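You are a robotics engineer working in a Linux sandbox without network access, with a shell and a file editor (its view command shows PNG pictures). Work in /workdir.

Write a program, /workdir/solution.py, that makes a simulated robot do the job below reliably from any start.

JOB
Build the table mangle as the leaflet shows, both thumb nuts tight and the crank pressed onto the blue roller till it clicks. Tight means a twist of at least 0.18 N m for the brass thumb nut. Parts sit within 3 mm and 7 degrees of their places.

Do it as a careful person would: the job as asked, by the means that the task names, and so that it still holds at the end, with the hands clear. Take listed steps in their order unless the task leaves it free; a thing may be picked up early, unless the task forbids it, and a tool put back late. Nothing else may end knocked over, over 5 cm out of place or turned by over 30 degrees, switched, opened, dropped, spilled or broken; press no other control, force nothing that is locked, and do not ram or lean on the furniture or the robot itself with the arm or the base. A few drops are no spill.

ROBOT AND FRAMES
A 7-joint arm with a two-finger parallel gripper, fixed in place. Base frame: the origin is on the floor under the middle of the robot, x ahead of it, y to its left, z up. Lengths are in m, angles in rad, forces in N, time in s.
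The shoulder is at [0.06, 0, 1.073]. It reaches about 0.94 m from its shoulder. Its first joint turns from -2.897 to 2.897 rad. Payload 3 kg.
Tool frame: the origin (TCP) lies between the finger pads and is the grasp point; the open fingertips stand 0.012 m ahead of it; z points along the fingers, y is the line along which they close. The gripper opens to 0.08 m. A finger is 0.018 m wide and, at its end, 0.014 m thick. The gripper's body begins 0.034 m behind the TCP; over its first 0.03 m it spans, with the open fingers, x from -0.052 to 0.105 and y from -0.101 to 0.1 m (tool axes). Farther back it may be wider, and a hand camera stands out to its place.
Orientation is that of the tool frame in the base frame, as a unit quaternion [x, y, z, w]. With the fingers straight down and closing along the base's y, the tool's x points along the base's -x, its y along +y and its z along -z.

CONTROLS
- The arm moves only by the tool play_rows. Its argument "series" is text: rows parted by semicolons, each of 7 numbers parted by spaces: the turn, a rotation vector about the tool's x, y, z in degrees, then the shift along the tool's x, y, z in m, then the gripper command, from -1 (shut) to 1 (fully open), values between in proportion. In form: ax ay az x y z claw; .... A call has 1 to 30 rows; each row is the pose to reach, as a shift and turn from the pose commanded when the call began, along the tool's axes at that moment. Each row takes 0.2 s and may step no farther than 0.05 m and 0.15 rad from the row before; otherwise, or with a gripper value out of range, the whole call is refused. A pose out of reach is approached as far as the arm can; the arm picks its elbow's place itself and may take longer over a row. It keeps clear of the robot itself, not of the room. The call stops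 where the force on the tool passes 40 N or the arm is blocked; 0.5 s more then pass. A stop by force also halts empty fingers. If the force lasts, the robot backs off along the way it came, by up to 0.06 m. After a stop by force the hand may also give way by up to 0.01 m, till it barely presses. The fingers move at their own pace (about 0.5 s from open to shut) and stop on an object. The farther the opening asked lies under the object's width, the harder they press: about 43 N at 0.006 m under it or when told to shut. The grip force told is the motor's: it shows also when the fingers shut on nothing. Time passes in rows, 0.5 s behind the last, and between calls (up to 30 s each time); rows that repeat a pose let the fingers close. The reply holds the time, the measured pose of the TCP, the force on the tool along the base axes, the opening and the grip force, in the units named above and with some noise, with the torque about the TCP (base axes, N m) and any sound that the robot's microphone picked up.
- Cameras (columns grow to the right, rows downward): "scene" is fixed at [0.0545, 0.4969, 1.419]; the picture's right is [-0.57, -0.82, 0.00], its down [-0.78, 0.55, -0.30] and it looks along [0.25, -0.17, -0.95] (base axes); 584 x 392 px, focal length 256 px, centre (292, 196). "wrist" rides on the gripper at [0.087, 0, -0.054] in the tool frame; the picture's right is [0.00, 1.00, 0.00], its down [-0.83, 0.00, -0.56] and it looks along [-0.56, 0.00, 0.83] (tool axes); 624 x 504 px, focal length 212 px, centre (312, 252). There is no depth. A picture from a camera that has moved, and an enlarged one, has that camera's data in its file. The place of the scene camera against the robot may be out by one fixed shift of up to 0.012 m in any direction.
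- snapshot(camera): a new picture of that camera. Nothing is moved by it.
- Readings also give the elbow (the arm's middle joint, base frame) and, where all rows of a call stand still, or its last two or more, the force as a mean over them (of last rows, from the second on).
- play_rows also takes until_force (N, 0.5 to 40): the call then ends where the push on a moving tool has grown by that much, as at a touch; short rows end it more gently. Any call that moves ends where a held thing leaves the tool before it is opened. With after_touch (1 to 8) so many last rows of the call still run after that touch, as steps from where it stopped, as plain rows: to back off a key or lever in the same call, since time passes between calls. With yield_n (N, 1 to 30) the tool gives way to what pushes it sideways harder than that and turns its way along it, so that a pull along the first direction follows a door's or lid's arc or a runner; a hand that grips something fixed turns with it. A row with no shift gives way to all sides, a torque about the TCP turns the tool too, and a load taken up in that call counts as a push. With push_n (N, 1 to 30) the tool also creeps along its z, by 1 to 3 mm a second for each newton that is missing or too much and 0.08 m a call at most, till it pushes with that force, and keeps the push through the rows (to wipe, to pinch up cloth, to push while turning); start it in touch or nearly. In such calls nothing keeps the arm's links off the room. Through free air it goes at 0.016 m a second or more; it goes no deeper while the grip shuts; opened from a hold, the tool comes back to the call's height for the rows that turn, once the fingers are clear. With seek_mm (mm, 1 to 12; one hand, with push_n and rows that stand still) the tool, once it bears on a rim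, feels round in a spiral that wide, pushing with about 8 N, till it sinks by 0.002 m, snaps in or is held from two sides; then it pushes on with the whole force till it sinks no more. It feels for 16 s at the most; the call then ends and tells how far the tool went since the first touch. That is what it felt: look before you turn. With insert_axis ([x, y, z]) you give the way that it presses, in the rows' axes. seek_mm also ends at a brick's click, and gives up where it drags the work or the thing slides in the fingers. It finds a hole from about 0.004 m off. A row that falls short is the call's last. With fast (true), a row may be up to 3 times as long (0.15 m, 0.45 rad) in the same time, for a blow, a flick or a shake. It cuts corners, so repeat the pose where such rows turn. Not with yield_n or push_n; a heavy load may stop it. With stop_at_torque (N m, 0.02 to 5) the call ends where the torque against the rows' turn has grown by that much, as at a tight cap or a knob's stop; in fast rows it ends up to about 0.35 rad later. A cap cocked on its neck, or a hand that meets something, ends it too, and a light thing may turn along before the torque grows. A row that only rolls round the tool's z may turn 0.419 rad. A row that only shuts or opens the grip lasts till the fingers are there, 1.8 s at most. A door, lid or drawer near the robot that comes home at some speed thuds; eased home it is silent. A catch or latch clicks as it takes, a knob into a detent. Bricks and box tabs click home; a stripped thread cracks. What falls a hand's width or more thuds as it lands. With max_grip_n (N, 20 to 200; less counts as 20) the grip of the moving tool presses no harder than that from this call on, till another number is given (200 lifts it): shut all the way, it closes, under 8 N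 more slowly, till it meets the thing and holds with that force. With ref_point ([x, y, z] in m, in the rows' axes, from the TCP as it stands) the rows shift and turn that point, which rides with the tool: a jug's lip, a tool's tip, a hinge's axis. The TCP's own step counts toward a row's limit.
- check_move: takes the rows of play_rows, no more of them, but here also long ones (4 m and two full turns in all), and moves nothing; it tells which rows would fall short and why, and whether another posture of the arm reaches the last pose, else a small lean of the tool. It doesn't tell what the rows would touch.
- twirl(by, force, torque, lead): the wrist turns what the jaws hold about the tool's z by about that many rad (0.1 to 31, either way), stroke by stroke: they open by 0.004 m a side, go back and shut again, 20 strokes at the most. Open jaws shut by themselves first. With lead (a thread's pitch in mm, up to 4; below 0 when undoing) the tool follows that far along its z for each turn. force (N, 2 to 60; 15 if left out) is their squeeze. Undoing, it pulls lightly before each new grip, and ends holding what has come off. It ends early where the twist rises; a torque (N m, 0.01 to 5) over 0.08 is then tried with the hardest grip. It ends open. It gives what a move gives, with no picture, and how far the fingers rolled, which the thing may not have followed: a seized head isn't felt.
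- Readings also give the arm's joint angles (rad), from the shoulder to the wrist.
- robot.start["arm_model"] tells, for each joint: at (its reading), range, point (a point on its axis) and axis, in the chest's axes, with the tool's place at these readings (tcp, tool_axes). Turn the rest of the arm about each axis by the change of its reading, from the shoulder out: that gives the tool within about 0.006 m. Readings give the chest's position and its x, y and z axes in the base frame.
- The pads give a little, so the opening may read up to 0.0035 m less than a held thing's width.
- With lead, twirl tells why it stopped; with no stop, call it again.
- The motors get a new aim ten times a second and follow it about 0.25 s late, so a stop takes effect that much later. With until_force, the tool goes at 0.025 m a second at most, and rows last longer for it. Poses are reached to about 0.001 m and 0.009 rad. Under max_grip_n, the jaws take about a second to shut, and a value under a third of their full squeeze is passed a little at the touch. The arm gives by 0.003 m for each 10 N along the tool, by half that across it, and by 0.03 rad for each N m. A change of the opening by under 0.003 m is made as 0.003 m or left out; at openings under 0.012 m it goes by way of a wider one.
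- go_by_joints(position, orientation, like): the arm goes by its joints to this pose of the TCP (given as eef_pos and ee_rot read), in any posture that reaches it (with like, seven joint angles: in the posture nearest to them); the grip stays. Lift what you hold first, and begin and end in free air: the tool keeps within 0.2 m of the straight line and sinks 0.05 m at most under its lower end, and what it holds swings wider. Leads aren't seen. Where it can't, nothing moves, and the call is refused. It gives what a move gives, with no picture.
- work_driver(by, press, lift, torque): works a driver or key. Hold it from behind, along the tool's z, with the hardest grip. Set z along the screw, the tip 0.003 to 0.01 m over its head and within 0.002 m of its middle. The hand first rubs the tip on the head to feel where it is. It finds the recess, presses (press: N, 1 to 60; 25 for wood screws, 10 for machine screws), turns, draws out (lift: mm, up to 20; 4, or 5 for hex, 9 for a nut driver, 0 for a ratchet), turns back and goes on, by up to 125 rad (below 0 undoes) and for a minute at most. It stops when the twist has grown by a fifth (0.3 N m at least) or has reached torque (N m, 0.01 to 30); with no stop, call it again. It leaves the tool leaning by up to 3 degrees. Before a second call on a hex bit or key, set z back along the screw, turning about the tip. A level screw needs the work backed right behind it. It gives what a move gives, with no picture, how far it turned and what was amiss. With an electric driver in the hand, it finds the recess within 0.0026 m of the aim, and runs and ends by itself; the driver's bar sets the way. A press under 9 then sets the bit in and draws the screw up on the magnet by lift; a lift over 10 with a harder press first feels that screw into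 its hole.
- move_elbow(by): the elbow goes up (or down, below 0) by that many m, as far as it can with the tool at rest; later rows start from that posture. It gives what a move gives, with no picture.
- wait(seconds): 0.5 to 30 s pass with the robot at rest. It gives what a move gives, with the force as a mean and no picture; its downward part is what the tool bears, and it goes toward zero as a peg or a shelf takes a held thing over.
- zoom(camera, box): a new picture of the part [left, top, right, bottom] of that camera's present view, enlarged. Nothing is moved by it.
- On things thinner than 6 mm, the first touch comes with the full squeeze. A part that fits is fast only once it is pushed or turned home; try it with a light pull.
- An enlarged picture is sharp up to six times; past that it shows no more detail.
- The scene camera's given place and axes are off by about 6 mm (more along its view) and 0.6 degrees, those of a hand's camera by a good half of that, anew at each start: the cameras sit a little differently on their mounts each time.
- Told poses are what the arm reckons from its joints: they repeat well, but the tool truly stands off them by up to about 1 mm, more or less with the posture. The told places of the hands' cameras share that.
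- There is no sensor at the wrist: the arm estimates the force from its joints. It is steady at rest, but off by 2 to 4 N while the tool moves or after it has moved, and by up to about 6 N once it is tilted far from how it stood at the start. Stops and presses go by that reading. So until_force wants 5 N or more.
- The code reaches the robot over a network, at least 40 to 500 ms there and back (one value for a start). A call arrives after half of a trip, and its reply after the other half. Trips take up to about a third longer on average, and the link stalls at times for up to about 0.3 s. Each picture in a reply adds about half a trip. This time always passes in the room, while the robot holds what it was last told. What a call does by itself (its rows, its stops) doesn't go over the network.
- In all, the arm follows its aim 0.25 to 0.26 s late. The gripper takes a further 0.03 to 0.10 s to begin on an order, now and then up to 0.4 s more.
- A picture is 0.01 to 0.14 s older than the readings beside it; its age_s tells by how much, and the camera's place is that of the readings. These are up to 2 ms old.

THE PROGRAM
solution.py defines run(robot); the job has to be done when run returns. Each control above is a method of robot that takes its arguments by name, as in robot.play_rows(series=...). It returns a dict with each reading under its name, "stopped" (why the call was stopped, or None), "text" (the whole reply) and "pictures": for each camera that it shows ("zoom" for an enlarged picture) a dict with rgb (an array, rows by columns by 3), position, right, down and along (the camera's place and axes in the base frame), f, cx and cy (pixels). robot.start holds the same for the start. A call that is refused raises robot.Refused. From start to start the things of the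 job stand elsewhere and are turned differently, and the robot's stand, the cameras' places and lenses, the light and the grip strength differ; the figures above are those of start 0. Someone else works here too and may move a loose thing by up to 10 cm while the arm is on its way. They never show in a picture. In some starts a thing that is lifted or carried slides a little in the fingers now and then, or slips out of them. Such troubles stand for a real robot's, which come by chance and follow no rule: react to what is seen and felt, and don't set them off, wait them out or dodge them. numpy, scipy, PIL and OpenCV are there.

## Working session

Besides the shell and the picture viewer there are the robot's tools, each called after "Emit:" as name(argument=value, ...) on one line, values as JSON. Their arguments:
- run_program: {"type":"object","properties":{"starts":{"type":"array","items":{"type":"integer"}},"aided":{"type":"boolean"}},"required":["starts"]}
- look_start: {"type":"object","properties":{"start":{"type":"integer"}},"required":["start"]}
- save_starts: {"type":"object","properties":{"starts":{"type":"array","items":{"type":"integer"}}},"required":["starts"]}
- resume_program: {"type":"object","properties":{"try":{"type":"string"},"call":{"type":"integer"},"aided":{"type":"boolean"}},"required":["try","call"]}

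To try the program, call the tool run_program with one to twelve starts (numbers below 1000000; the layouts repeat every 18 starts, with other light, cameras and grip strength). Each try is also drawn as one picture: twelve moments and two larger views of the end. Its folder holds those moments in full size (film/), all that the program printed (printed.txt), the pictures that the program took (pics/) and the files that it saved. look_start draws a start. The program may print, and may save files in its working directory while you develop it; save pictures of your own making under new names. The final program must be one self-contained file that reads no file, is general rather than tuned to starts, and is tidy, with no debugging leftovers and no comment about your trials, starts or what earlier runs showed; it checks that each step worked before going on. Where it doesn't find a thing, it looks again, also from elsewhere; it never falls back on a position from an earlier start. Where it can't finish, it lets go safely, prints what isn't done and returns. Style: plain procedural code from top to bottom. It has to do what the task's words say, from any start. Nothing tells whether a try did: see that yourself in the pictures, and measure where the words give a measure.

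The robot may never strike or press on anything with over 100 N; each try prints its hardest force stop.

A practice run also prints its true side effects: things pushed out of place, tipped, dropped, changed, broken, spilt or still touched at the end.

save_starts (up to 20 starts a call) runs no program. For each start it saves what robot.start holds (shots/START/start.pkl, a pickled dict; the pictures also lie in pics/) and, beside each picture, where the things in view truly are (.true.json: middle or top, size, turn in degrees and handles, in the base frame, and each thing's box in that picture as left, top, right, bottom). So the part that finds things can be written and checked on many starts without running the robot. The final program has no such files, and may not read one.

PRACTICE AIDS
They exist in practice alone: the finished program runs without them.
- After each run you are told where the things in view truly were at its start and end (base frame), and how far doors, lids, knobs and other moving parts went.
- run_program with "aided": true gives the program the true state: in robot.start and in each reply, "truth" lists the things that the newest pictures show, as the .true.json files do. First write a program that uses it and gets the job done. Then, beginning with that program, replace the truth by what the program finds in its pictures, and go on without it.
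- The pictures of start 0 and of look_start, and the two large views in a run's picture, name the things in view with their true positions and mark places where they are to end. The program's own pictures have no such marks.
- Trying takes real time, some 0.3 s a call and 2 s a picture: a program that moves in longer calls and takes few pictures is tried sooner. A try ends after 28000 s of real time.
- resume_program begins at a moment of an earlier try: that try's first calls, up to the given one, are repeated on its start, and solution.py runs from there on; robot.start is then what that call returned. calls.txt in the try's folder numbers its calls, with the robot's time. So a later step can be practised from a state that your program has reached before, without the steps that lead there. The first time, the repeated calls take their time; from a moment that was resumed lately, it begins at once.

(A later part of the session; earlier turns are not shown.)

```bash
cd /workdir && cat src/50_find.py src/55_room.py
```

```text
# ---------------------------------------------------------------- finding the loose parts

SMALL = "brass bearing", "black bearing", "thumb nut", "spring"
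LARGE = "feed shelf", "gutter", "top bar", "plain roller", "blue roller"
YAWS = {"thumb nut": (0, 15), "spring": (0,), "brass bearing": range(0, 180, 12), "black bearing": range(0, 180, 12),
        "crank": range(0, 360, 8), "blue roller": range(0, 360, 4)}


def on_board(points):
    """Points in millimetres on the work board, counted from where the frame stood at first."""
    return apply(inv(state.board), points) / MM


def middle_of(name):
    return SHAPES[name]["span"].mean(0)


def within(points, T, span):
    flat = apply(inv(T), points)[..., :2] / MM
    return ((flat > span[:, 0]) & (flat < span[:, 1])).all(-1)


def ground_at(points, doubt=0):
    """The height of the table, the board or the frame's base under the points, or within doubt millimetres of them."""
    on_base = within(points, state.frame, BASE_SPAN + [-doubt, doubt])
    on_wood = within(points, state.board, BOARD_SPAN + [-2 * doubt, 2 * doubt])
    return state.board[2, 3] + (BASE_HEIGHT * on_base - BOARD_HEIGHT * ~on_wood) * MM


def resting(name, T, spot):
    """The part, turned like T, let down with its middle over a spot."""
    T = pose(spot - T[:3, :3] @ middle_of(name), T[:3, :3])
    corners = apply(T, SHAPES[name]["corners"])
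    return pose([0, 0, (ground_at(corners) - corners[:, 2]).max()]) @ T


def usual_turns(name):
    sides = (np.eye(4), turn(X, 180)) if name == "crank" else (np.eye(4),)
    return [turn(Z, yaw) @ side for side in sides for yaw in YAWS.get(name, range(0, 180, 4))]


def all_turns(name):
    """Turns that cover every way in which a part can lie; a long one does not stand on end."""
    if name.endswith("roller"):
        return [T @ turn(Y, pitch) for T in usual_turns(name) for pitch in (-16, -8, 0, 8, 16)]
    ups = [turn(Y, np.degrees(np.arccos(1 - 2 * k / 170))) @ turn(Z, 137.508 * k) for k in np.arange(170) + 0.5]
    if name in ("thumb nut", "spring"):
        return [inv(up) for up in ups if name != "spring" or up[2, 2] > -0.1]
    ups = [up for up in ups if (up[2, 1] >= 0 or name == "crank") and (name not in LARGE or abs(up[2, 0]) < 0.5)]
    return [turn(Z, yaw) @ up for up in ups for yaw in range(0, 360, 6 if name in LARGE else 15)]


def board_colour(view):
    pixels = project(view, apply(state.board, box(range(-390, 460, 15), range(-265, -60, 15), (0,)) * MM))
    return np.median(sample(view.soft, pixels[inside(view, pixels)][None])[0], axis=0)


def tinted(name, pixels):
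    """Which pixels have the part's colour, going by the board's grey."""
    r, g, b = np.moveaxis(pixels / state.grey, -1, 0)
    warm, light = (r - b) / (r + b + 0.3), (r + g + b) / 3
    red = (r > 1.5 * g) & (np.abs(g - b) < 0.35 * (r - g))
    grey, yellow = np.abs(warm) < 0.13, ((warm > 0.13) | (warm > 0.03) & (light > 1.6)) & ~red
    black = grey & (light < 0.9)
    return {"gutter": grey, "spring": grey, "top bar": red, "blue roller": warm < -0.13, "black bearing": black,
            "crank": yellow | black}.get(name, yellow)


def colour_share(name, view, T):
    """How well the part's outline is filled with its colour; a spring mirrors much of what is round it."""
    mask = cv2.erode(silhouette(view, SHAPES[name], T), np.ones((3, 3), np.uint8)) > 0
    for screen, place in view.screens:
        mask &= silhouette(view, screen, place) == 0
    share = tinted(name, view.soft[mask]).mean() if mask.any() else 0
    return min(1, share / (0.55 if name == "spring" else 0.8))


def widened(mask, pixels):
    size = 2 * int(round(pixels)) + 1
    return cv2.dilate(mask.astype(np.uint8), cv2.getStructuringElement(cv2.MORPH_ELLIPSE, (size, size))) > 0


def scale_of(view):
    """Pixels for each millimetre on the board."""
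    return view.f * MM / (view.camera[2, 3] - state.board[2, 3])


def board_places(view):
    """For each pixel, the x and y at which it shows the board."""
    pixels = np.dstack(np.meshgrid(*map(np.arange, view.rgb.shape[1::-1]))) + 0.5
    return on_board(rays_to_height(view, pixels, state.board[2, 3]))[..., :2]


def standing_out(view):
    """The pixels that are unlike what lies along the board from them, and also unlike what lies across it."""
    corner = np.array([-560, -340, 0])
    grid = corner + 2 * np.dstack(np.meshgrid(np.arange(570), np.arange(250), [0]))
    flat = np.log(sample(view.soft, project(view, apply(state.board, grid * MM))) + 25)
    unlike = [np.linalg.norm(flat - median_filter(flat, size), axis=2) for size in ((1, 61, 1), (61, 1, 1))]
    return sample(np.minimum(*unlike), (board_places(view) - corner[:2]) / 2 + 0.5) > 0.3


def stray_pixels(view, things):
    """The pixels of the work area that stand out or show a sharp edge, and that no known thing accounts for."""
    x, y = np.moveaxis(board_places(view), -1, 0)
    inward = np.minimum(np.minimum(x - BOARD_SPAN[0, 0], BOARD_SPAN[0, 1] - x),
                        np.minimum(y - BOARD_SPAN[1, 0], BOARD_SPAN[1, 1] - y))
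    known = np.zeros(x.shape, bool)
    above_base = {"solids": FRAME["solids"][1:]}
    for shape, T in [(above_base, state.frame), (HOLDERS, state.board), (BASKETS, state.board), *state.leaflet,
                     *view.screens, *things]:
        known |= silhouette(view, shape, T) > 0
    columns, rows = edge_points(FRAME, state.frame, view, ())[1].astype(int).T
    known[rows, columns] = True
    detail = np.linalg.norm(view.soft - cv2.GaussianBlur(view.soft, (0, 0), 1.2), axis=2)
    sharp = (detail > 0.06 * (view.soft.mean(2) + 25)) & (np.abs(inward - 2) > 10) & (y > -300)
    shaded = widened(known | silhouette(view, FRAME, state.frame), 9 * scale_of(view))
    work_area = (np.abs(x - 10) < 550) & (y > -312) & (y < 130)
    return work_area & (sharp & ~widened(known, 3.5 * scale_of(view)) | view.odd & ~shaded)


def over_board(view, mask):
    """The pixels of a mask as points just over the board."""
    return rays_to_height(view, np.argwhere(mask)[:, ::-1] + 0.5, state.board[2, 3] + 8 * MM)


def lead_of(name):
    """How much better an odd pose has to fit than the usual one; a spring's coils offer edges everywhere."""
    return 0.14 if name == "spring" else 0.06


def refine(name, guesses, views, screens):
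    """The best of the guesses, drawn onto the views, with the share of its edges and colour that they bear out."""
    if not guesses:
        return None, 0, 0
    shape, level = SHAPES[name], trust((6, 6, 0.3), (0.1, 0.1, 8))
    reaches = np.array([3, 2.5, 2, 1.5, 1, 0.7]) * (2.2 if name in LARGE else 1.5 if name == "crank" else 1)
    T, share, _ = best_fit(shape, guesses, views, level, reaches, screens)
    if name in LARGE:
        guesses = [T] + [slid for _, slid in search(shape, [T], views[0], 1.5, 45, 1, tinted(name, views[0].soft))]
        T, share, _ = best_fit(shape, guesses, views, level, reaches[2:], screens)
    leaning = best_fit(shape, [T, *guesses], views, trust((6, 6, 3), 3 if name in LARGE else 8), reaches, screens)
    if leaning[1] > share + lead_of(name):
        T, share, _ = leaning
    return T, share, colour_share(name, views[0], T)


def guess_near(name, turns, spot, window, view, keep, lift=0):
    guesses = [raised(resting(name, T, spot), lift) for T in turns]
    return search(SHAPES[name], guesses, view, 1 if name in SMALL else 2, window, keep, tinted(name, view.soft))


def large_parts(views, names, things):
    """The best match in the views for each of the named large parts, if it is good enough."""
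    hunches = {name: [] for name in names}
    for view in views:
        points = over_board(view, stray_pixels(view, things))
        cells, counts = np.unique(np.round(points[:, :2] / 0.09), axis=0, return_counts=True)
        for x, y in cells[counts > 25 * scale_of(view) ** 2] * 0.09:
            for name in names:
                found = guess_near(name, usual_turns(name), np.array([x, y, state.board[2, 3]]), 50, view, 2)
                hunches[name] += [(score, T, view) for score, T in found]
    matches = []
    for name in names:
        for _, T, view in sorted(hunches[name], key=lambda hunch: -hunch[0])[:8]:
            spot = apply(T, middle_of(name))
            others = [other for other in views if other is not view and inside(other, project(other, spot), 30)]
            T, edges, colour = refine(name, [T], [view] + others, things)
            shown = max(inside(v, project(v, apply(T, SHAPES[name]["p"]))).mean() for v in views)
            matches.append((edges * colour * shown, name, T))
    found = {}
    for score, name, T in sorted(matches, key=lambda match: -match[0]):
        others = [(FRAME, state.frame), *things, *placed(found.values())]
        if score > 0.4 and name not in found and least_room(SHAPES[name], T, others) > -4:
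            log('   large %s %.2f' % (name, score), on_board(apply(T, middle_of(name))).round())  # dev
            found[name] = Part(name, T)
    return list(found.values())


def spot_of(view, mask):
    """Where a patch of pixels lies, its length and how much of it has the colour of each kind of part."""
    (x, y), sides, _ = cv2.minAreaRect(np.float32(over_board(view, mask)[:, :2] / MM))
    place = np.array([x * MM, y * MM, ground_at(np.array([x * MM, y * MM, 0])) + 8 * MM])
    return SimpleNamespace(place=place, length=max(sides), breadth=min(sides), area=mask.sum() / scale_of(view) ** 2,
                           tints={name: tinted(name, view.soft[mask]).mean() for name in SHAPES})


def pieces_of(view, mask):
    """A patch of pixels, and where it is long enough for several small parts, also its pieces."""
    whole = spot_of(view, mask)
    count = min(4, int(whole.length / 25))
    if count < 2:
        return [whole]
    labels = np.full(mask.shape, -1)
    labels[mask] = kmeans2(over_board(view, mask), count, minit="++", seed=0)[1]
    pieces = [spot_of(view, labels == k) for k in np.unique(labels[mask])]
    for piece in pieces:
        piece.area /= 2
    return [whole] + pieces


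def stray_spots(views, things):
    """The spots where something lies that is not among the known things; the plainest and those by the board first."""
    found = []
    for view in views:
        stray = stray_pixels(view, things)
        count, labels = cv2.connectedComponents(widened(stray, 4.5 * scale_of(view)).astype(np.uint8))
        patches = (stray & (labels == k) for k in range(1, count))
        found += [spot for mask in patches if mask.sum() > 20 * scale_of(view) ** 2 for spot in pieces_of(view, mask)]
    spots = []
    for spot in sorted(found, key=lambda spot: -spot.area):
        if spot.breadth > 7 and all(np.linalg.norm(spot.place - other.place) > 16 * MM for other in spots):
            spots.append(spot)
    return sorted(spots, key=lambda spot: not within(spot.place, state.board, BOARD_SPAN + [[-40, 40], [-40, 10]]))

# ---------------------------------------------------------------- room for the hand, and ways through it

AMPLE = 30


def clearance(shape, T, other, place):
    """Millimetres between two shapes (a little less near corners), up to AMPLE; below zero they overlap."""
    least = AMPLE
    to_other = inv(place) @ T
    for moved, fixed, between in (shape, other, to_other), (other, shape, inv(to_other)):
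        low, high = fixed["span"] + [[-AMPLE * MM], [AMPLE * MM]]
        corners = apply(between, moved["box"])
        if (corners.min(0) > high).any() or (corners.max(0) < low).any():
            return AMPLE
        points = apply(between, moved["skin"])
        points = points[((points > low) & (points < high)).all(1)]
        if len(points):
            least = min(least, -depth_in(fixed, points).max() / MM)
    return least


def ground():
    """The board, the table, the walls at its ends and what stands behind the board."""
    return [(shape, state.board) for shape in (BOARD, TABLE, BASKETS, *WALLS)] + state.leaflet


def placed(parts):
    return [(SHAPES[part.name], part.T) for part in parts]


def standing(but=None):
    """The parts, the frame and the board's holders, as (shape, pose)."""
    return placed(part for part in state.built + state.loose if part is not but) + [
        (FRAME, state.frame), (HOLDERS, state.board)]


def least_room(shape, T, things):
    return min([AMPLE] + [clearance(shape, T, *thing) for thing in things])


def hand_room(tool, opening, but=None):
    """The hand's least clearance. The fingers may come close to the ground and to the part named,
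    and their own clearance counts double, as their place is well known."""
    return min(least_room(PALM, tool, ground() + standing()),
               2 * least_room(hand_shapes(round(opening))[1], tool, standing(but)))


def room_above(tool):
    """The palm's least clearance on its way down to a pose from high above."""
    return min(least_room(PALM, raised(tool, mm), ground() + standing()) for mm in range(25, 150, 25))


def free_room(tool):
    """The least clearance of the hand and of what it holds."""
    things = ground() + standing()
    moving = [(PALM, tool), (hand_shapes(round(max(state.width, state.opening)))[1], tool)]
    if state.held:
        moving.append((SHAPES[state.held.name], tool @ state.held.T))
    return min(least_room(shape, T, things) for shape, T in moving)


def in_reach(*tools):
    return reach_margins(tools)[1].min() > 0.08


def arm_follows(path):
    return follows(path, state.joints, min(0.04, joint_margin(state.joints) - 0.02))


def raise_elbow():
    """The elbow drifts aside as the arm goes to and fro; this brings it up again."""
    upright, margin = elbow_up(state.tool)
    sunk = np.diff(arm_chain([state.joints, upright[0]])[2][:, 3, 2])[0]
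    if sunk > 0.012 and margin[0] > 0.1 and abs(state.joints[4]) < 1.5:
        note(state.robot.move_elbow(by=float(sunk)))
        log('elbow %.3f' % sunk, state.joints, g6(state.tool, state.aim))  # dev


def glide(goal):
    """Goes straight to a pose, well above everything."""
    for path in crossings(state.aim, goal):
        if arm_follows(path):
            return follow(path)
    raise Trouble("the arm cannot get to a pose")


def keeps_clear(start, path, room):
    return all(free_room(T) >= room for A, B in zip([start] + path, path) for T in line(A, B, 20, 8))


def way_to(goal, then=()):
    """The lowest way to a pose that keeps clear of everything: up, across and down, or straight where it is near.
    It has to leave the arm in a posture in which it can then go on through some further poses."""
    onward = [T for A, B in zip([goal, *then], then) for T in line(A, B, 15)]
    at_start, at_goal, aloft = (min(18, min(map(free_room, poses)) - 1.5)
                                for poses in ([state.aim], [goal], [raised(state.aim, 300), raised(goal, 300)]))
    mm, degrees = distance(state.aim, goal)
    straight = line(state.aim, goal, 15)
    if mm < 90 and degrees < 20 and arm_follows(straight + onward):
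        if keeps_clear(state.aim, straight, min(at_start, at_goal)):
            return straight
    lowest = max(state.aim[2, 3], goal[2, 3])
    for z in lowest, *np.arange(lowest + 0.02, max(lowest + 0.07, state.board[2, 3] + 0.36), 0.02):
        start, end = at_height(state.aim, z), at_height(goal, z)
        up, down = line(state.aim, start, 30), line(end, goal, 25)
        for across in crossings(start, end):
            if arm_follows(up + across + down + onward):
                if not keeps_clear(start, across, aloft):
                    break
                free = keeps_clear(state.aim, up, min(at_start, 1.5)) and keeps_clear(end, down, min(at_goal, 4))
                return up + across + down if free else None
    return None


def easy_poses(near):
    """Upright poses of the tool, in the direction of a pose from the shoulder, at which the arm has much play."""
    out = pose(state.shoulder) @ turn(Z, heading(near[:3, 3] - state.shoulder))
    return [at_height(out @ shift(mm), state.board[2, 3] + height * MM) @ pointing_down(yaw)
            for height, mm in ((130, 450), (220, 500), (290, 440)) for yaw in (180, 90, -90)]


def stepping_stones(goal):
    """The easy poses from which the arm gets to a pose."""
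    stones = easy_poses(goal)
    for easy, joints in zip(stones, elbow_up(stones)[0]):
        end = at_height(goal, max(easy[2, 3], goal[2, 3]))
        if any(follows(across + line(end, goal, 25), joints, 0.1) for across in crossings(easy, end)):
            yield easy


def approachable(tool):
    """Whether the hand can come down to a pose; where it leans far, the arm may have no way into that posture."""
    return room_above(tool) > 6 and (tilt_of(-tool[:3, 2]) < 20 or next(stepping_stones(tool), None) is not None)


def swing_over(goal):
    """Goes by the joints to a pose over the goal, in the posture that suits it best; tells whether there was room."""
    least = min(25, free_room(state.aim) - 1.5)
    for height, roll in product((290, 230, 170, 110), (0, -2, 2)):
        over = at_height(goal, max(goal[2, 3], state.board[2, 3] + height * MM))
        (joints,), (margin,) = elbow_up(goal, roll)
        joints, on_the_way = track(line(goal, over, 25), joints)
        swing = arm_chain(np.linspace(state.joints, joints, 30))[0]
        if min(margin, on_the_way) > 0.06 and all(free_room(T) > least for T in swing[1:]):
            reply = note(state.robot.go_by_joints(position=over[:3, 3].tolist(), like=joints.tolist(),
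                                                  orientation=Rotation.from_matrix(over[:3, :3]).as_quat().tolist()))
            log('SWING', joints, state.joints, g6(state.tool, over))  # dev
            state.aim = state.tool
            check_hold(reply)
            return True
    return False


def way_out():
    """A short way out of a corner: to where the joints have more play and the hand more room and height."""
    upright = Rotation.align_vectors([-Z], [state.aim[:3, 2]])[0].as_rotvec()
    room, best, most = min(8, free_room(state.aim) - 1.5), [], -np.inf
    for x, y, z, share, yaw in product((-35, 0, 35), (-35, 0, 35), (0, 15, 40), (0, 0.4), (-0.45, 0, 0.45)):
        path = line(state.aim, nudge(state.aim, np.r_[x * MM, y * MM, z * MM, share * upright + yaw * Z]), 15)
        joints, least = track(path, state.joints)
        if path and least > min(0.03, joint_margin(state.joints) - 0.02):
            gain = 100 * min(joint_margin(joints), 0.4) + min(free_room(path[-1]), 25) + z / 5
            if gain > most and keeps_clear(state.aim, path, room):
                best, most = path, gain
    log('WAY OUT', len(best), most)  # dev
    return best


def travel(goal, then=()):
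    """Goes to a pose; where the arm cannot get there at once, by way of an easier one or by its joints."""
    for attempt in range(8):
        if free_room(state.aim) > 6:
            raise_elbow()
        if (way := way_to(goal, then)) is not None:
            return follow(way)
        log('DETOUR', state.joints, on_board(state.aim[:3, 3]), on_board(goal[:3, 3]), free_room(goal)); checkpoint()  # dev
        if attempt % 2 == 0 or not swing_over(goal):
            stones = chain(stepping_stones(goal), easy_poses(state.aim))
            ways = (way_to(easy) for easy in stones if free_room(easy) > 18 and max(distance(easy, state.aim)) > 5)
            follow(next((way for way in ways if way), None) or way_out())
    raise Trouble("no clear way was found")


def carry_to(goal, then):
    """Carries the held part low over the board till it is in front of its place, and lifts it only there."""
    front = pose(state.frame[:3, 1] * (-130 * MM - apply(inv(state.frame), goal[:3, 3])[1])) @ goal
    low = at_height(front, state.aim[2, 3] + 10 * MM)
    if goal[2, 3] > low[2, 3] + 60 * MM and distance(low, state.aim)[0] > 80 and free_room(low) > 20:
        follow(way_to(low, [front, goal, *then]) or [])
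    travel(goal, then)


def draw_back():
    """Leaves a tight place by the way that the hand came in."""
    if state.way_back is not None:
        (way, start), state.way_back = state.way_back, None
        move(pose(way * max(0, (start - state.aim)[:3, 3] @ way)) @ state.aim, step=10)


def back_out(mm):
    """Draws the open hand back along its fingers."""
    state.way_back = -state.aim[:3, 2], state.aim @ shift(z=-mm)
    draw_back()
```

```bash
cd /workdir && cat src/60_look.py src/65_survey.py
```

```text
# ---------------------------------------------------------------- looking

def pointing_down(yaw, tilt=0):
    """Fingers down, the camera's side toward the heading yaw; a tilt above zero lifts the camera's side."""
    return turn(Z, yaw) @ turn(X, 180) @ turn(Y, tilt)


def extent(name, T):
    return apply(T, SHAPES[name]["box"])


def some_points(part):
    skin = SHAPES[part.name]["skin"]
    return apply(part.T, skin[::1 + len(skin) // 40])


def in_sight(points, tool, but=None):
    """The share of the points that nothing hides from the hand's camera."""
    eye = (tool @ CAMERA)[:3, 3]
    hidden = np.zeros(len(points), bool)
    for shape, T in standing(but):
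        if shape is not HOLDERS:
            hidden |= hidden_by(shape, apply(inv(T), points), apply(inv(T), eye))
    return 1 - hidden.mean()


def look_at(spot, radius, part=None, unlike=None, needed=True):
    """Two pictures of a spot's surroundings, from two places a little apart that show most of the part there.
    Unlike is a view from whose side they are not to be taken. Unless they are needed, there may be none."""
    points = spot + box((-radius, radius), (-radius, radius), (-8, 12)) * MM
    targets = some_points(part) if part else spot + box((-8, 8), (-8, 8), (6,)) * MM
    options = []
    for height in np.array([0, 45, 110]) + max(140, 1.6 * radius):
        for slant in 22, 40:
            for yaw in range(0, 360, 30):
                eye = pose(spot) @ turn(Z, yaw) @ shift(height * np.tan(np.radians(slant)), 0, height)
                if unlike is None or unit(unlike.camera[:2, 3] - spot[:2]) @ eye[:2, 0] < 0.2:
                    pair = [eye @ shift(y=side * 0.28 * height) @ pointing_down(0) @ pose(-CAMERA[:3, 3]) for side in ENDS]
                    options.append(SimpleNamespace(cost=height + 3 * slant, pair=pair))
    joints, margins = elbow_up([option.pair for option in options])
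    for option, q, margin in zip(options, joints[::2], margins.reshape(-1, 2).min(1)):
        option.cost += 25 * abs(q[6] - state.joints[6]) + 400 * max(0, 0.22 - margin) if margin > 0.08 else np.inf
    best, least = None, np.inf
    for option in sorted(options, key=lambda option: option.cost):
        if option.cost >= least:
            break
        cost = option.cost + 300 * sum(1 - in_sight(targets, tool, part) for tool in option.pair)
        if cost < least and all(free_room(tool) > 22 and room_above(tool) > 10 for tool in option.pair):
            best, least = option, cost
    if best is None and needed:
        raise Trouble("there is no clear view of a part")
    views = []
    for tool in sorted(best.pair if best else [], key=lambda tool: distance(tool, state.aim)[0]):
        travel(tool)
        views.append(photo(points, 0))
    return views


def find_frame():
    """Looks down on the bench till the frame shows, then measures it and the camera's mount from three sides."""
    bench = bench_heading(state.robot.start["pictures"])
    for aside, out in (0, 440), (18, 390), (-18, 390), (0, 480), (40, 310), (-40, 310):
        above = pose(state.shoulder) @ turn(Z, bench + aside) @ shift(out, 0, 50) @ pointing_down(180, out / 20 - 12)
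        glide(above)
        view = photo(apply(above, box((-900, 900), (-900, 900), (100,)) * MM))
        guesses = [T for _, T in search(ROUGH_FRAME, frame_guesses(view), view, 4, 50, 6)]
        if not guesses:
            continue
        rough, share, _ = best_fit(FRAME, guesses, [view], trust(30, (0.3, 0.3, 8)), (14, 12, 10, 8, 6, 6))
        log('overview', bench, aside, share)  # dev
        if share > 0.6 and measure_frame(pose(rough[:3, 3]) @ turn(Z, heading(rough[:, 0]))):
            state.board, view.camera = state.frame, view.told @ state.mount
            return find_leaflet(view)
    raise Trouble("the mangle's frame was not found")


def measure_frame(rough):
    facing = heading(state.shoulder - rough[:3, 3])
    front = heading(-rough[:, 1])
    front += 180 * (np.cos(np.radians(front - facing)) < 0)
    frame_views, pad_views = [], []
    for side in 0, -70, 70:
        tool = pose(rough[:3, 3]) @ turn(Z, front) @ shift(15, 1.6 * side, 290) @ pointing_down(side)
        if not in_reach(tool):
            return False
        glide(tool)
        frame_views.append(photo(apply(rough, FRAME["corners"]), 8 if side else 22))
        if side:
            set_opening(70 if side < 0 else 30)
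            pad_views.append(photo(apply(state.tool, hand_shapes(round(state.width))[0]["corners"]), 8))
            state.opening = FULL_OPENING
        else:
            guesses = [raised(rough, z) @ shift(y=-9) @ turn(Z, half + yaw) @ shift(y=9)
                       for z in range(-36, 37, 9) for half in (0, 180) for yaw in range(-6, 7, 2)]
            guesses = [T for _, T in search(ROUGH_FRAME, guesses, frame_views[0], 2, 30, 4)]
            rough, share, _ = best_fit(FRAME, guesses, frame_views, trust(20, (1, 1, 5)), (6, 4, 3, 2, 1.5))
            if share < 0.6:
                return False
    state.frame = rough
    return calibrate(frame_views, pad_views) > 0.5


def find_leaflet(view):
    """Measures where the leaflet stands, for the hand to keep clear of it; looks again from elsewhere if need be."""
    guesses = [state.board @ shift(x, y, -BOARD_HEIGHT) @ turn(Z, yaw)
               for x in range(-140, 221, 40) for y in range(70, 211, 20) for yaw in range(-24, 25, 3)]
    for aside in 0, -130, 130, 0:
        found = [T for _, T in search(LEAFLET, guesses, view, 4, 16, 40)] or guesses[:1]
        T, share, _ = best_fit(LEAFLET, found, [view], trust((30, 30, 0.3), (0.1, 0.1, 8)), (14, 12, 10, 8, 6, 6),
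                               [(FRAME, state.frame)])
        log('leaflet %.2f' % share, g6(T, state.frame), on_board(T[:3, 3]))  # dev
        if share > 0.7:
            state.leaflet = [(LEAFLET_STAND, T)]
            return
        glide(state.board @ shift(aside, -120, 330) @ pointing_down(-90, 10))
        view = photo(apply(state.board, box((-400, 450), (0, 300), (0, 260)) * MM))
    raise Trouble("the leaflet, which the hand has to keep clear of, was not found")


def survey_views(aside):
    """Three overlapping pictures of the whole board from above; the camera stands aside by so many millimetres."""
    views = []
    for x in sorted((-270, 30, 320), reverse=bool(on_board(state.tool[:3, 3])[0] > 30)):
        tools = [state.board @ shift(x * inward + aside, y, 360) @ pointing_down(-90, tilt) @ pose(-CAMERA[:3, 3])
                 for inward, y, tilt in ((1, -160, 20), (1, -170, 10), (0.85, -190, 0), (0.7, -220, 0))]
        travel(next((tool for tool in tools if in_reach(tool)), tools[-1]))
        views.append(photo(apply(state.board, box((x - 225, x + 225), (-335, 110), (0,)) * MM), 0))
        views[-1].odd = standing_out(views[-1])
    return views

# ---------------------------------------------------------------- keeping track of the loose parts

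def radius_of(name):
    return np.linalg.norm(np.diff(SHAPES[name]["span"], axis=0)) / 2 / MM


def centre_of(part):
    return apply(part.T, middle_of(part.name))


def lean_of(name, T):
    """Degrees by which a part leans out of the way that it usually lies."""
    if name.endswith("roller"):
        return abs(tilt_of(T[:3, 0]) - 90)
    lean = tilt_of(T[:3, 2])
    return min(lean, 180 - lean) if name in ("spring", "crank") else lean


def right_way_up(name, T):
    """A spring is the same from both ends."""
    return T @ shift(z=24) @ turn(X, 180) if name == "spring" and T[2, 2] < 0 else T


def missing():
    """The names of the parts whose whereabouts are not known."""
    names = [step.name for step in STEPS]
    for part in state.built + state.loose + [state.held] * bool(state.held):
        names.remove(part.name)
    return names


def at_heights(name, T, view):
    """Poses that look alike in a view: the part a little higher or lower on its line of sight."""
    ray = apply(T, middle_of(name)) - view.camera[:3, 3]
    return [pose(ray / ray[2] * mm * MM) @ T for mm in (0, -4, 4, -8, 8)]


def plausible(part, views, but):
    """Whether a part could lie there: mostly in sight, not in another part and not sunk in the ground."""
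    return (max(in_sight(some_points(part), view.tool, but) for view in views) > 0.5
            and least_room(SHAPES[part.name], part.T, ground()[:2] + standing(but)[:-1]) > -3.5)


def odd_guesses(name, spot, window, views):
    """Poses of a part that has tumbled, or leans on something."""
    lifts = (0, 14) if name in LARGE else (0,)
    return [T for view in views for lift in lifts
            for _, guess in guess_near(name, all_turns(name), spot, window, view, 5, lift)
            for T in at_heights(name, guess, view)]


def best_match(names, spot, views, but=None):
    """Which of the named parts lies near a spot, and how, with the share of it that the views bear out."""
    best, most = None, 0.5
    for odd, name in product((False, True), names):
        window = 16 if but or name in SMALL else 40
        if not odd:
            guesses = [T for _, T in guess_near(name, usual_turns(name), spot, window, views[0], 4)]
        elif most < (0.78 if name in SMALL else 0.62) or lean_of(best.name, best.T) > 10:
            guesses = odd_guesses(name, spot, window, views)
        else:
            continue
        T, edges, colour = refine(name, guesses + ([but.T] if but else []), views, standing(but))
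        if T is not None: log('   %s %s e%.2f c%.2f lean %.0f' % (name, odd, edges, colour, lean_of(name, T)), plausible(Part(name, T), views, but))  # dev
        lead = lead_of(name) if odd and best and lean_of(best.name, best.T) < 10 else 0
        if edges * colour > most + lead and plausible(Part(name, T), views, but):
            best, most = Part(name, right_way_up(name, T)), edges * colour
    seen_log(best, most, spot, views)  # dev
    return best, most


def locate(part):
    """Measures how a loose part lies, from a second side if need be. Tells whether it is there, or else forgets it."""
    views = [None]
    for _ in range(2):
        views = look_at(centre_of(part), radius_of(part.name) + 10, part, views[0])
        match, score = best_match([part.name], centre_of(part), views, part)
        if score > 0.58:
            part.T = match.T
            return True
    state.loose.remove(part)
    return False


def frame_in(views, reaches, belief=trust((6, 6, 0.7), (0.1, 0.1, 3))):
    """The frame's pose as the views show it, and the share of its edges that they bear out."""
    return fit(FRAME, state.frame, views, belief, reaches, placed(state.built + state.loose))[:2]


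def follow_frame():
    """The frame stands loose on the board. Looks at the whole of it; if it has slid, so has all that is in it."""
    tools = [state.frame @ turn(Z, yaw) @ shift(15, 0, 290) @ pointing_down(0) for yaw in (-90, -150, -30, 90)]
    travel(next((tool for tool in tools if in_reach(tool)), tools[0]))
    belief, screens = trust((20, 20, 0.5), (0.05, 0.05, 8)), placed(state.built + state.loose)
    for margin in 12, 120:
        view = photo(apply(state.frame, FRAME["corners"]), margin)
        guesses = [state.frame @ turn(Z, yaw) for yaw in range(-margin // 4, margin // 4 + 1, 3)]
        guesses = [state.frame] + [T for _, T in search(ROUGH_FRAME, guesses, view, 2, margin, 3)]
        T, share, _ = best_fit(FRAME, guesses, [view], belief, (6, 4, 3, 2, 1.5, 1), screens)
        log('whole frame %.2f' % share, g6(inv(state.frame) @ T, np.eye(4))); show(view, FRAME, T)  # dev
        if share > 0.5:
            break
    else:
        raise Trouble("the mangle's frame does not show where it stood")
    slid = at_height(pose(T[:3, 3]) @ turn(Z, heading(T[:, 0])), state.frame[2, 3]) @ inv(state.frame)
    ends = apply(state.frame, box((-UPRIGHT_X, UPRIGHT_X), (0,), (0,)) * MM)
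    if np.abs(apply(slid, ends) - ends).max() > 1.5 * MM:
        log('FRAME MOVED %.2f' % share, g6(inv(state.board) @ slid @ state.frame, np.eye(4)))  # dev
        state.frame = slid @ state.frame
        for part in state.built:
            part.T = slid @ part.T


def still_there(part, views):
    views = sorted(views, key=lambda view: np.linalg.norm(project(view, centre_of(part)) - WRIST_SIZE / 2))[:1]
    T, edges, colour = refine(part.name, [part.T], views, standing(part))
    log('   still', part.name, '%.2f %.2f' % (edges, colour), '%.1f' % distance(T, part.T)[0])  # dev
    return edges * min(colour / 0.75, 1) > 0.4 and distance(T, part.T)[0] < 7


def look_into(spot, wanted):
    """Goes close to a spot, to see whether one of the wanted parts lies there."""
    names = [name for name in dict.fromkeys(wanted) if spot.tints[name] > (0.15 if name == "black bearing" else 0.24)]
    large = [name for name in names if name in LARGE and spot.length > 60]
    small = [name for name in names if name not in LARGE]
    log('spot', on_board(spot.place).round(), 'len %.0f area %.0f' % (spot.length, spot.area), large, small)  # dev
    for names, radius in (large, 135), (small, 70 if "crank" in small else 36):
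        views = names and look_at(spot.place, radius, needed=False)
        match, score = best_match(names, spot.place, views) if views else (None, 0)
        if match:
            return match, score
    return None, 0


def survey():
    """Looks over the whole board for the missing parts, each time from a little elsewhere,
    and goes close to whatever lies there unexplained."""
    state.opening = FULL_OPENING
    views = survey_views((0, -70, 70)[state.surveys % 3])
    state.surveys += 1
    state.grey = np.median([board_colour(view) for view in views], axis=0)
    keep_views(views, 'wide')  # dev
    frame, share = frame_in(views[1:2], (9, 7, 5, 4, 3, 3))
    log('frame in survey %.2f' % share, g6(frame, state.frame))  # dev
    if share < 0.4 or distance(frame, state.frame)[0] > 4:
        follow_frame()
    state.loose = [part for part in state.loose if still_there(part, views)]
    for part in large_parts(views, [name for name in missing() if name in LARGE], placed(state.built + state.loose)):
        state.loose.append(part)
        if state.surveys > 1:
            locate(part)
    log('survey, large done; missing', missing())  # dev
    tried, doubtful = [], []
    while missing() and len(tried) < 24:
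        spot = next((spot for spot in stray_spots(views, placed(state.built + state.loose))
                     if all(np.linalg.norm(spot.place - place) > 10 * MM for place in tried)), None)
        if spot is None:
            break
        tried.append(spot.place)
        match, score = look_into(spot, missing())
        if match:
            (state.loose if score > 0.68 else doubtful).append(match)
    for match in doubtful:
        if match.name in missing() and least_room(SHAPES[match.name], match.T, placed(state.loose)) > -3:
            state.loose.append(match)
    state.unfound = missing()
    log('survey done; missing', missing())  # dev
```

```bash
cd /workdir && cat src/70_grip.py
```

```text
# ---------------------------------------------------------------- taking hold of parts and putting them down

HOVER = 38
STAND_OFF = 10


def around(count):
    return [turn(Z, 180 * k / count)[:3, 0] for k in range(count)]


def grip_spots(name):
    """Where a part can be gripped from above: (point, line of closing, width, tilts of the tool, cost)."""
    slight, wide = (0, 8, 16, -8, -16, 26), (0, 10, -10, 15, -15, 25, -25, -30, 35, 46)
    if name == "gutter":
        return ([((x, 0, 19.5), Y, 55.4, slight, abs(x) / 10) for x in (0, 20, -20, 39, -39, 47, -47)]
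                + [((x, s * 26.5, 17), Y, 3, slight, 20) for s in ENDS for x in (0, 39, -39)]
                + [((s * 90.5, y, 17), X, 3, wide, 20 + abs(y) / 4) for s in ENDS for y in (0, 12, -12)])
    if name.endswith("roller"):
        return [((x, 0, 0), Y, 38, slight, abs(x) / 5) for x in (0, 12, -12, 22, -22, 31, -31, 47, -47)]
    if name == "top bar":
        return ([((x, 0, 22.5), Y, 13.8, slight, abs(x) / 5) for x in (0, 12, -12, 22, -22, 31, -31)]
                + [((x, 0, 4), Y, 58, slight, 30 + abs(x) / 5) for x in (0, 40, -40)]
                + [((x, s * 24, 4), Z, 7.8, slight, 30 + abs(x) / 5) for s in ENDS for x in (0, 40, -40)])
    if name.endswith("bearing"):
        peg = [((0, 0, 27.5), X, 9, (0, 10, -10, 15, -15), 0)] if name == "black bearing" else []
        return peg + [((0, y, 7), X, 23, wide, abs(y)) for y in (0, 3, -3)] + [((0, 0, 7), Y, 27.8, wide, 12)]
    if name == "spring":
        return [((0, 0, z), axis, 17.6, wide, cost) for z, cost in ((18, 0), (12, 10)) for axis in around(8)]
    if name == "thumb nut":
        return [((0, 0, 10.5), turn(Z, 15)[:3, :3] @ axis, 25, wide, 0) for axis in around(6)]
    if name == "crank":
        return [((x, 0, 0), Y, 22, tilts, 5 - x + cost) for x in (1, 3, 5)
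                for tilts, cost in (((-16, -22, -28), 0), ((0, 16, 22, 28), 25))] + [((48, 58, 0), Y, 18.7, wide, 60)]
    return ([((x, 0, 53), Y, 43.8, slight, abs(x) / 5) for x in (0, 30, -30)]
            + [((s * 65, 0, 25), X, 16, wide, 20) for s in ENDS])


def squared_up(held, point, axis):
    """How a part lies in the hand once the jaws have closed on it along an axis through a point."""
    across = held[:3, :3] @ axis
    spot = apply(held, np.array(point) * MM)
    straight = Rotation.align_vectors([Y * np.sign(across[1])], [across])[0].as_matrix()
    return pose(spot * [1, 0, 1], straight) @ pose(-spot) @ held


def grip_at(part, tool, point, axis, width, cost, back=Z):
    return SimpleNamespace(tool=tool, point=point, axis=axis, width=width, cost=cost, back=back,
                           held=squared_up(inv(tool) @ part.T, point, axis))


def within_reach(grips):
    """Those grips that the arm reaches, the plainest first."""
    if not grips:
        return []
    joints, margins = reach_margins([(grip.tool, raised(grip.tool, HOVER), pose(grip.back * HOVER * MM) @ grip.tool)
                                     for grip in grips])
    margins = margins.reshape(-1, 3).min(1)
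    for grip, q, margin in zip(grips, joints[::3], margins):
        grip.cost += abs(q[6] - 0.8) + 30 * max(0, 0.2 - margin)
        for failed in state.failed:
            mm, degrees = distance(grip.tool, failed)
            grip.cost += 30 * (mm < 6) * (int(abs(grip.tool[:3, 1] @ failed[:3, 1]) > 0.95) + int(degrees < 12))
    return sorted((grip for grip, margin in zip(grips, margins) if margin > 0.08), key=lambda grip: grip.cost)


def top_grips(part):
    """Ways to take a part from above as it lies. The hand may go some way with a slope of the line of closing,
    and may roll a little round a roller."""
    grips = []
    for point, axis, width, tilts, cost in grip_spots(part.name):
        across = part.T[:3, :3] @ axis
        slope = 90 - tilt_of(across)
        rolls = (0, 4, -4) if part.name.endswith("roller") else {0, np.clip(slope, -20, 20) * (abs(slope) > 8)}
        for roll, tilt, side in product(rolls, tilts, (90, -90)):
            if abs(slope - roll) < np.degrees(np.arcsin(min(0.55, 13 / width))):
                upright = pose(apply(part.T, np.array(point) * MM)) @ turn(np.cross(across, Z), roll)
                tool = upright @ pointing_down(heading(across) + side, tilt)
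                tips = apply(tool, hand_shapes(round(width + 6))[0]["corners"])
                tool = pose([0, 0, max(0, (ground_at(tips, 2) - tips[:, 2]).max() + 2.3 * MM)]) @ tool
                awkward = cost + abs(tilt) / 4 + abs(roll) / 2 + abs(slope - roll) / 3
                grips.append(grip_at(part, tool, point, axis, width, awkward, upright[:3, 2]))
    return within_reach(grips)


def leg_grips(shelf):
    """Ways to take the feed shelf by a leg, from the side: in its place the rollers leave no room above it."""
    grips = []
    for side in TWO_WAYS:
        for end in ENDS:
            leg = side @ shift(end * 65, 0, 29)
            tool = leg @ turn(Z, end * 25) @ shift(y=-6) @ pointing_down(90, 62)
            grips.append(grip_at(shelf, shelf.T @ tool, leg[:3, 3] / MM, tool[:3, 1], 16, 0, -(shelf.T @ tool)[:3, 2]))
    return within_reach(grips)


def pick_room(part, grip):
    """Sets how far the jaws open for a grip, and gives the hand's clearance on the way in to it.
    A grip from which the part does not show well counts as tighter."""
    tools = [pose(grip.back * mm * MM) @ grip.tool for mm in (0, 12, HOVER)]
    room, grip.opening = max((min(play, *(hand_room(tool, grip.width + 2 * play, part) for tool in tools)),
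                              grip.width + 2 * play) for play in (7, 4))
    fingers = hand_shapes(round(grip.opening))[1]
    if room < 1 or min(least_room(fingers, tool, placed([part])) for tool in tools) < 0:
        return 0
    if least_room(hand_shapes(round(grip.width))[1], grip.tool, standing(part)) < 0.5 or not approachable(tools[-1]):
        return 0
    return max(min(room, 2), room - 8 * (1 - in_sight(some_points(part), grip.tool, part)))


def best_of(options, room_for, enough):
    """The option with the least cost, where each millimetre of room short of enough costs dearly."""
    best, least = None, np.inf
    for option in sorted(options, key=lambda option: option.cost):
        if option.cost >= least:
            break
        room = room_for(option)
        cost = option.cost + 6 * max(0, enough - room)
        if room > 1 and cost < least:
            best, least = option, cost
    return best


def seat_for(held, width, step, play=0.08):
    """The step's place, among its like turns, that leaves the hand most room and the joints some play; and that room."""
    best = None, -1
    backs = [pose(-step.way * step.depth * share * MM) for share in (0, 0.5, 1)]
    backs += [pose((step.side * mm - step.way * STAND_OFF) * MM) @ backs[-1] for mm in (15, 30) if step.aside]
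    tools = [[state.frame @ back @ seat @ inv(held) for back in backs] for seat in step.seats]
    joints, margins = reach_margins(tools)
    for seat, path, q, margin in zip(step.seats, tools, joints[::len(backs)], margins.reshape(-1, len(backs))):
        if margin.min() > play and tilt_of(-path[0][:3, 2]) < step.lean:
            room = min(hand_room(tool, width + 6) for tool in path)
            room = min(room, 12) * min(1, 0.5 + 2 * margin.min()) - 0.1 * abs(q[6] - 0.8)
            best = max(best, (seat, room), key=lambda option: option[1])
    return best


def plan_grip(part, step):
    """A grip in which the part can be put in its place."""
    def room_for(grip):
        room = pick_room(part, grip)
        return min(room + 4, seat_for(grip.held, grip.width, step)[1]) if room > 1.5 else 0

    if lean_of(part.name, part.T) > (5 if part.name in (*SMALL, "feed shelf") else 10):
        return None
    return best_of(leg_grips(part) if part.name == "feed shelf" else top_grips(part), room_for, 9)


def way_down(name, held, width):
    """How to hold the tool to set a held part down on the origin, and what that costs: mainly the lean left over."""
    options = []
    for tilt, roll in product(range(-36, 65, 2), (0, 16, -16) if name == "top bar" else (0,)):
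        tool = turn(X, roll) @ pointing_down(0, tilt)
        corners = apply(tool @ held, SHAPES[name]["corners"])
        tool = pose(-np.r_[apply(tool @ held, middle_of(name))[:2], corners[:, 2].min()]) @ tool
        fall = max(0, 1 - apply(tool, hand_shapes(round(width + 10))[1]["corners"])[:, 2].min() / MM,
                   3 - apply(tool, PALM["corners"])[:, 2].min() / MM)
        options.append((lean_of(name, tool @ held) + 4 * fall + abs(tilt) / 20, raised(tool, fall)))
    return min(options, key=lambda option: option[0])


def plan_shift(part):
    """A grip in which the part can be set down elsewhere, as upright as may be."""
    grips = top_grips(part)
    for grip in grips:
        grip.cost += 1.5 * way_down(part.name, grip.held, grip.width)[0]
    return best_of(grips, lambda grip: pick_room(part, grip), 4)


def check_again(part):
    """A last look from close by, unless a neighbour hides the part. Sets its pose right and tells by how much,
    or forgets it where it is no longer there."""
    if in_sight(some_points(part), state.tool, part) < 0.5:
        return np.eye(4)
    view = photo(extent(part.name, part.T), 5)
    belief = trust((1.5, 1.5, 0.1 if part.name == "spring" else 0.7), (0.5, 0.5, 2))
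    T, share, _ = fit(SHAPES[part.name], part.T, [view], belief, screens=standing(part))
    log('hover fit %.2f' % share, g6(T, part.T)); show(view, part.name, T)  # dev
    if share < 0.45 or distance(T, part.T)[0] > 4:
        state.loose.remove(part)
        raise Trouble("the %s is no longer where it was" % part.name)
    moved, part.T = T @ inv(part.T), T
    return moved


def look_in_hand():
    """Measures how the part lies between the fingers. Once seen there it is taken to stay so,
    unless the picture clearly shows that it has slid or swung."""
    held = state.held
    doubt = trust(0.05, 0.1) if held.seen else trust((1, 1, 0.2), (0.2, 0.2, 1))
    view = photo(extent(held.name, state.tool @ held.T), 8)
    shape, screens = SHAPES[held.name], standing()
    free, reaches = trust((2, 0.2, 2), (0.6, 2, 0.6), view.tool), (3, 2, 1.5, 1, 0.7, 0.5)
    T, share, _ = fit(shape, view.tool @ held.T, [view], doubt, reaches[1:], screens)
    for along, down, swings in ((-3, 0, 3), (0, 3), (-8, 0, 8)), (range(-10, 11, 4), (0, 4, 8, 12), range(-60, 61, 10)):
        guesses = [view.tool @ shift(x, 0, z) @ turn(Y, a) @ held.T for x in along for z in down for a in swings]
        if len(guesses) > 20:
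            guesses = sorted(guesses, key=lambda guess: -fit(shape, guess, [view], free, (3, 2))[1])[:8]
        slid = best_fit(shape, guesses, [view], free, reaches, screens)
        log('in hand %.2f/%.2f w %.1f' % (share, slid[1], state.width), g6(inv(view.tool) @ T, held.T), g6(inv(view.tool) @ slid[0], held.T))  # dev
        if slid[1] > share + 0.14:
            T, share, _ = slid
        if share > 0.55:
            break
    show(view, held.name, T)  # dev
    if share < 0.35:
        raise Trouble("the %s does not lie in the hand as it should" % held.name)
    held.T, held.seen = inv(view.tool) @ T, True


def close_on(tool, back, width):
    """Feels the open hand in to a pose and shuts it on something of that width."""
    state.way_back = back, state.aim
    move(pose(back * (HOVER - 8) * MM) @ tool, step=15)
    left = feel(tool, -back, 8, HOVER)
    if left > 5:
        raise Trouble("the fingers met something on their way in")
    if state.reply["stopped"]:
        move(pose(back * 1.5 * MM) @ state.aim)
    opening = state.opening
    set_opening(0)
    log('gripped w %.1f of %.1f F' % (state.width, width), state.force.round(1), g6(state.tool, tool))  # dev
    if not -4 < state.width - width < 2.5:
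        set_opening(opening)
        raise Trouble("the jaws did not close on the part as they should")


def pick(part, grip):
    log('grip', part.name, np.round(grip.point), grip.axis, 'tilt %.0f' % np.degrees(np.arcsin(grip.tool[2, 0])), grip.opening)  # dev
    state.opening = grip.opening
    travel(pose(grip.back * HOVER * MM) @ grip.tool, [grip.tool, raised(grip.tool, 1.5 * HOVER)])
    state.failed.append(check_again(part) @ grip.tool)
    close_on(state.failed[-1], grip.back, grip.width)
    state.failed.clear()
    state.loose.remove(part)
    state.held = SimpleNamespace(name=part.name, width=grip.width, tries=0, seen=False,
                                 T=squared_up(inv(state.tool) @ part.T, grip.point, grip.axis))
    state.way_back = Z, raised(state.aim, HOVER)
    if in_sight(some_points(part), state.tool) > 0.7:
        look_in_hand()
    draw_back()


def let_go(play=3):
    """Opens the jaws a little; gives the part as it was left."""
    held, state.held = state.held, None
    part = Part(held.name, state.tool @ held.T)
    set_opening(held.width + 2 * play)
    return part


def levelled(name, T):
    """A part as it comes to rest on the board when it is let go in a pose."""
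    T = right_way_up(name, T)
    up = T[:3, 2] * (np.sign(T[2, 2]) if name == "crank" else 1)
    R = Rotation.align_vectors([Z], [up])[0].as_matrix() if lean_of(name, T) < 45 else np.eye(3)
    return resting(name, pose(R=R) @ T, apply(T, middle_of(name)))


def free_places(held):
    """Tool poses that set the held part down on a free spot of the board, the handiest first."""
    drop = way_down(held.name, held.T, held.width)[1]
    spots = apply(state.board, box(range(-350, 420, 30), range(-240, 0, 30), (0,)) * MM)
    taken = np.vstack([apply(T, shape["skin"][::5]) for shape, T in standing()])
    room = np.array([np.linalg.norm(taken[:, :2] - spot[:2], axis=1).min() / MM for spot in spots])
    tools = np.array([pose(spot) @ turn(Z, yaw) @ drop for spot in spots[room > 40] for yaw in range(0, 360, 30)])
    joints, margins = reach_margins(tools)
    costs = (np.linalg.norm(tools[:, :2, 3] - state.aim[:2, 3], axis=1) / MM / 8 + 5 * np.abs(joints[:, 6] - 0.8)
             - 100 * np.minimum(margins, 0.35) - np.repeat(np.minimum(room[room > 40], 40 + 1.3 * radius_of(held.name)), 12))
    return [tools[k] for k in np.argsort(costs) if margins[k] > 0.1]


def spot_for(held):
    """Where to set the held part down: if it can be, so that it can be taken to its place from there."""
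    step = next(step for step in STEPS if step.name == held.name)
    hand = [PALM, hand_shapes(round(held.width + 10))[1]]
    fair = []
    for tool in free_places(held):
        part = Part(held.name, levelled(held.name, tool @ held.T))
        if (ground_at(extent(part.name, part.T)).min() == state.board[2, 3] and in_reach(raised(tool, 2 * HOVER))
                and least_room(SHAPES[part.name], part.T, standing()) > 18
                and all(least_room(shape, tool, standing()) > 10 for shape in hand) and approachable(raised(tool, 20))):
            state.loose.append(part)
            handy = lean_of(part.name, part.T) > 45 or plan_grip(part, step)
            state.loose.remove(part)
            if handy:
                return tool
            fair.append(tool)
            if len(fair) > 40:
                break
    if not fair:
        raise Trouble("there is no free spot for the %s" % held.name)
    return fair[0]


def put_down():
    tool = spot_for(state.held)
    log('put down', state.held.name, on_board(tool[:3, 3]), 'tilt %.0f' % np.degrees(np.arcsin(tool[2, 0])), 'lean %.0f' % lean_of(state.held.name, tool @ state.held.T))  # dev
    travel(raised(tool, 20), [tool, tool @ shift(z=-HOVER)])
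    state.way_back = Z, state.aim
    feel(tool, -Z, 7, HOVER)
    part = let_go(5)
    state.loose.append(Part(part.name, levelled(part.name, part.T)))
    back_out(HOVER)


def in_the_way(part):
    """A neighbour without which the part could be taken."""
    others = [other for other in state.loose if other is not part]
    for other in sorted(others, key=lambda other: np.linalg.norm(centre_of(other) - centre_of(part)))[:5]:
        state.loose.remove(other)
        grip = plan_shift(part)
        state.loose.append(other)
        if grip and plan_shift(other):
            return other
    raise Trouble("the hand cannot get at the %s" % part.name)


def fetch(step):
    """Finds a part for the step and takes it; one that lies badly, or is in the way, is first set down elsewhere."""
    for _ in range(6):
        if missing() != state.unfound or all(part.name != step.name for part in state.loose):
            survey()
        parts = [part for part in state.loose if part.name == step.name]
        if not parts:
            raise Trouble("no %s was found" % step.name)
        part = min(parts, key=lambda part: (lean_of(part.name, part.T) // 5, -on_board(centre_of(part))[0]))
        if not locate(part):
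            continue
        if grip := plan_grip(part, step):
            return pick(part, grip)
        if not (grip := plan_shift(part)):
            part = in_the_way(part)
            grip = locate(part) and plan_shift(part)
        if grip:
            pick(part, grip)
            put_down()
    raise Trouble("the %s could not be laid handy" % step.name)
```

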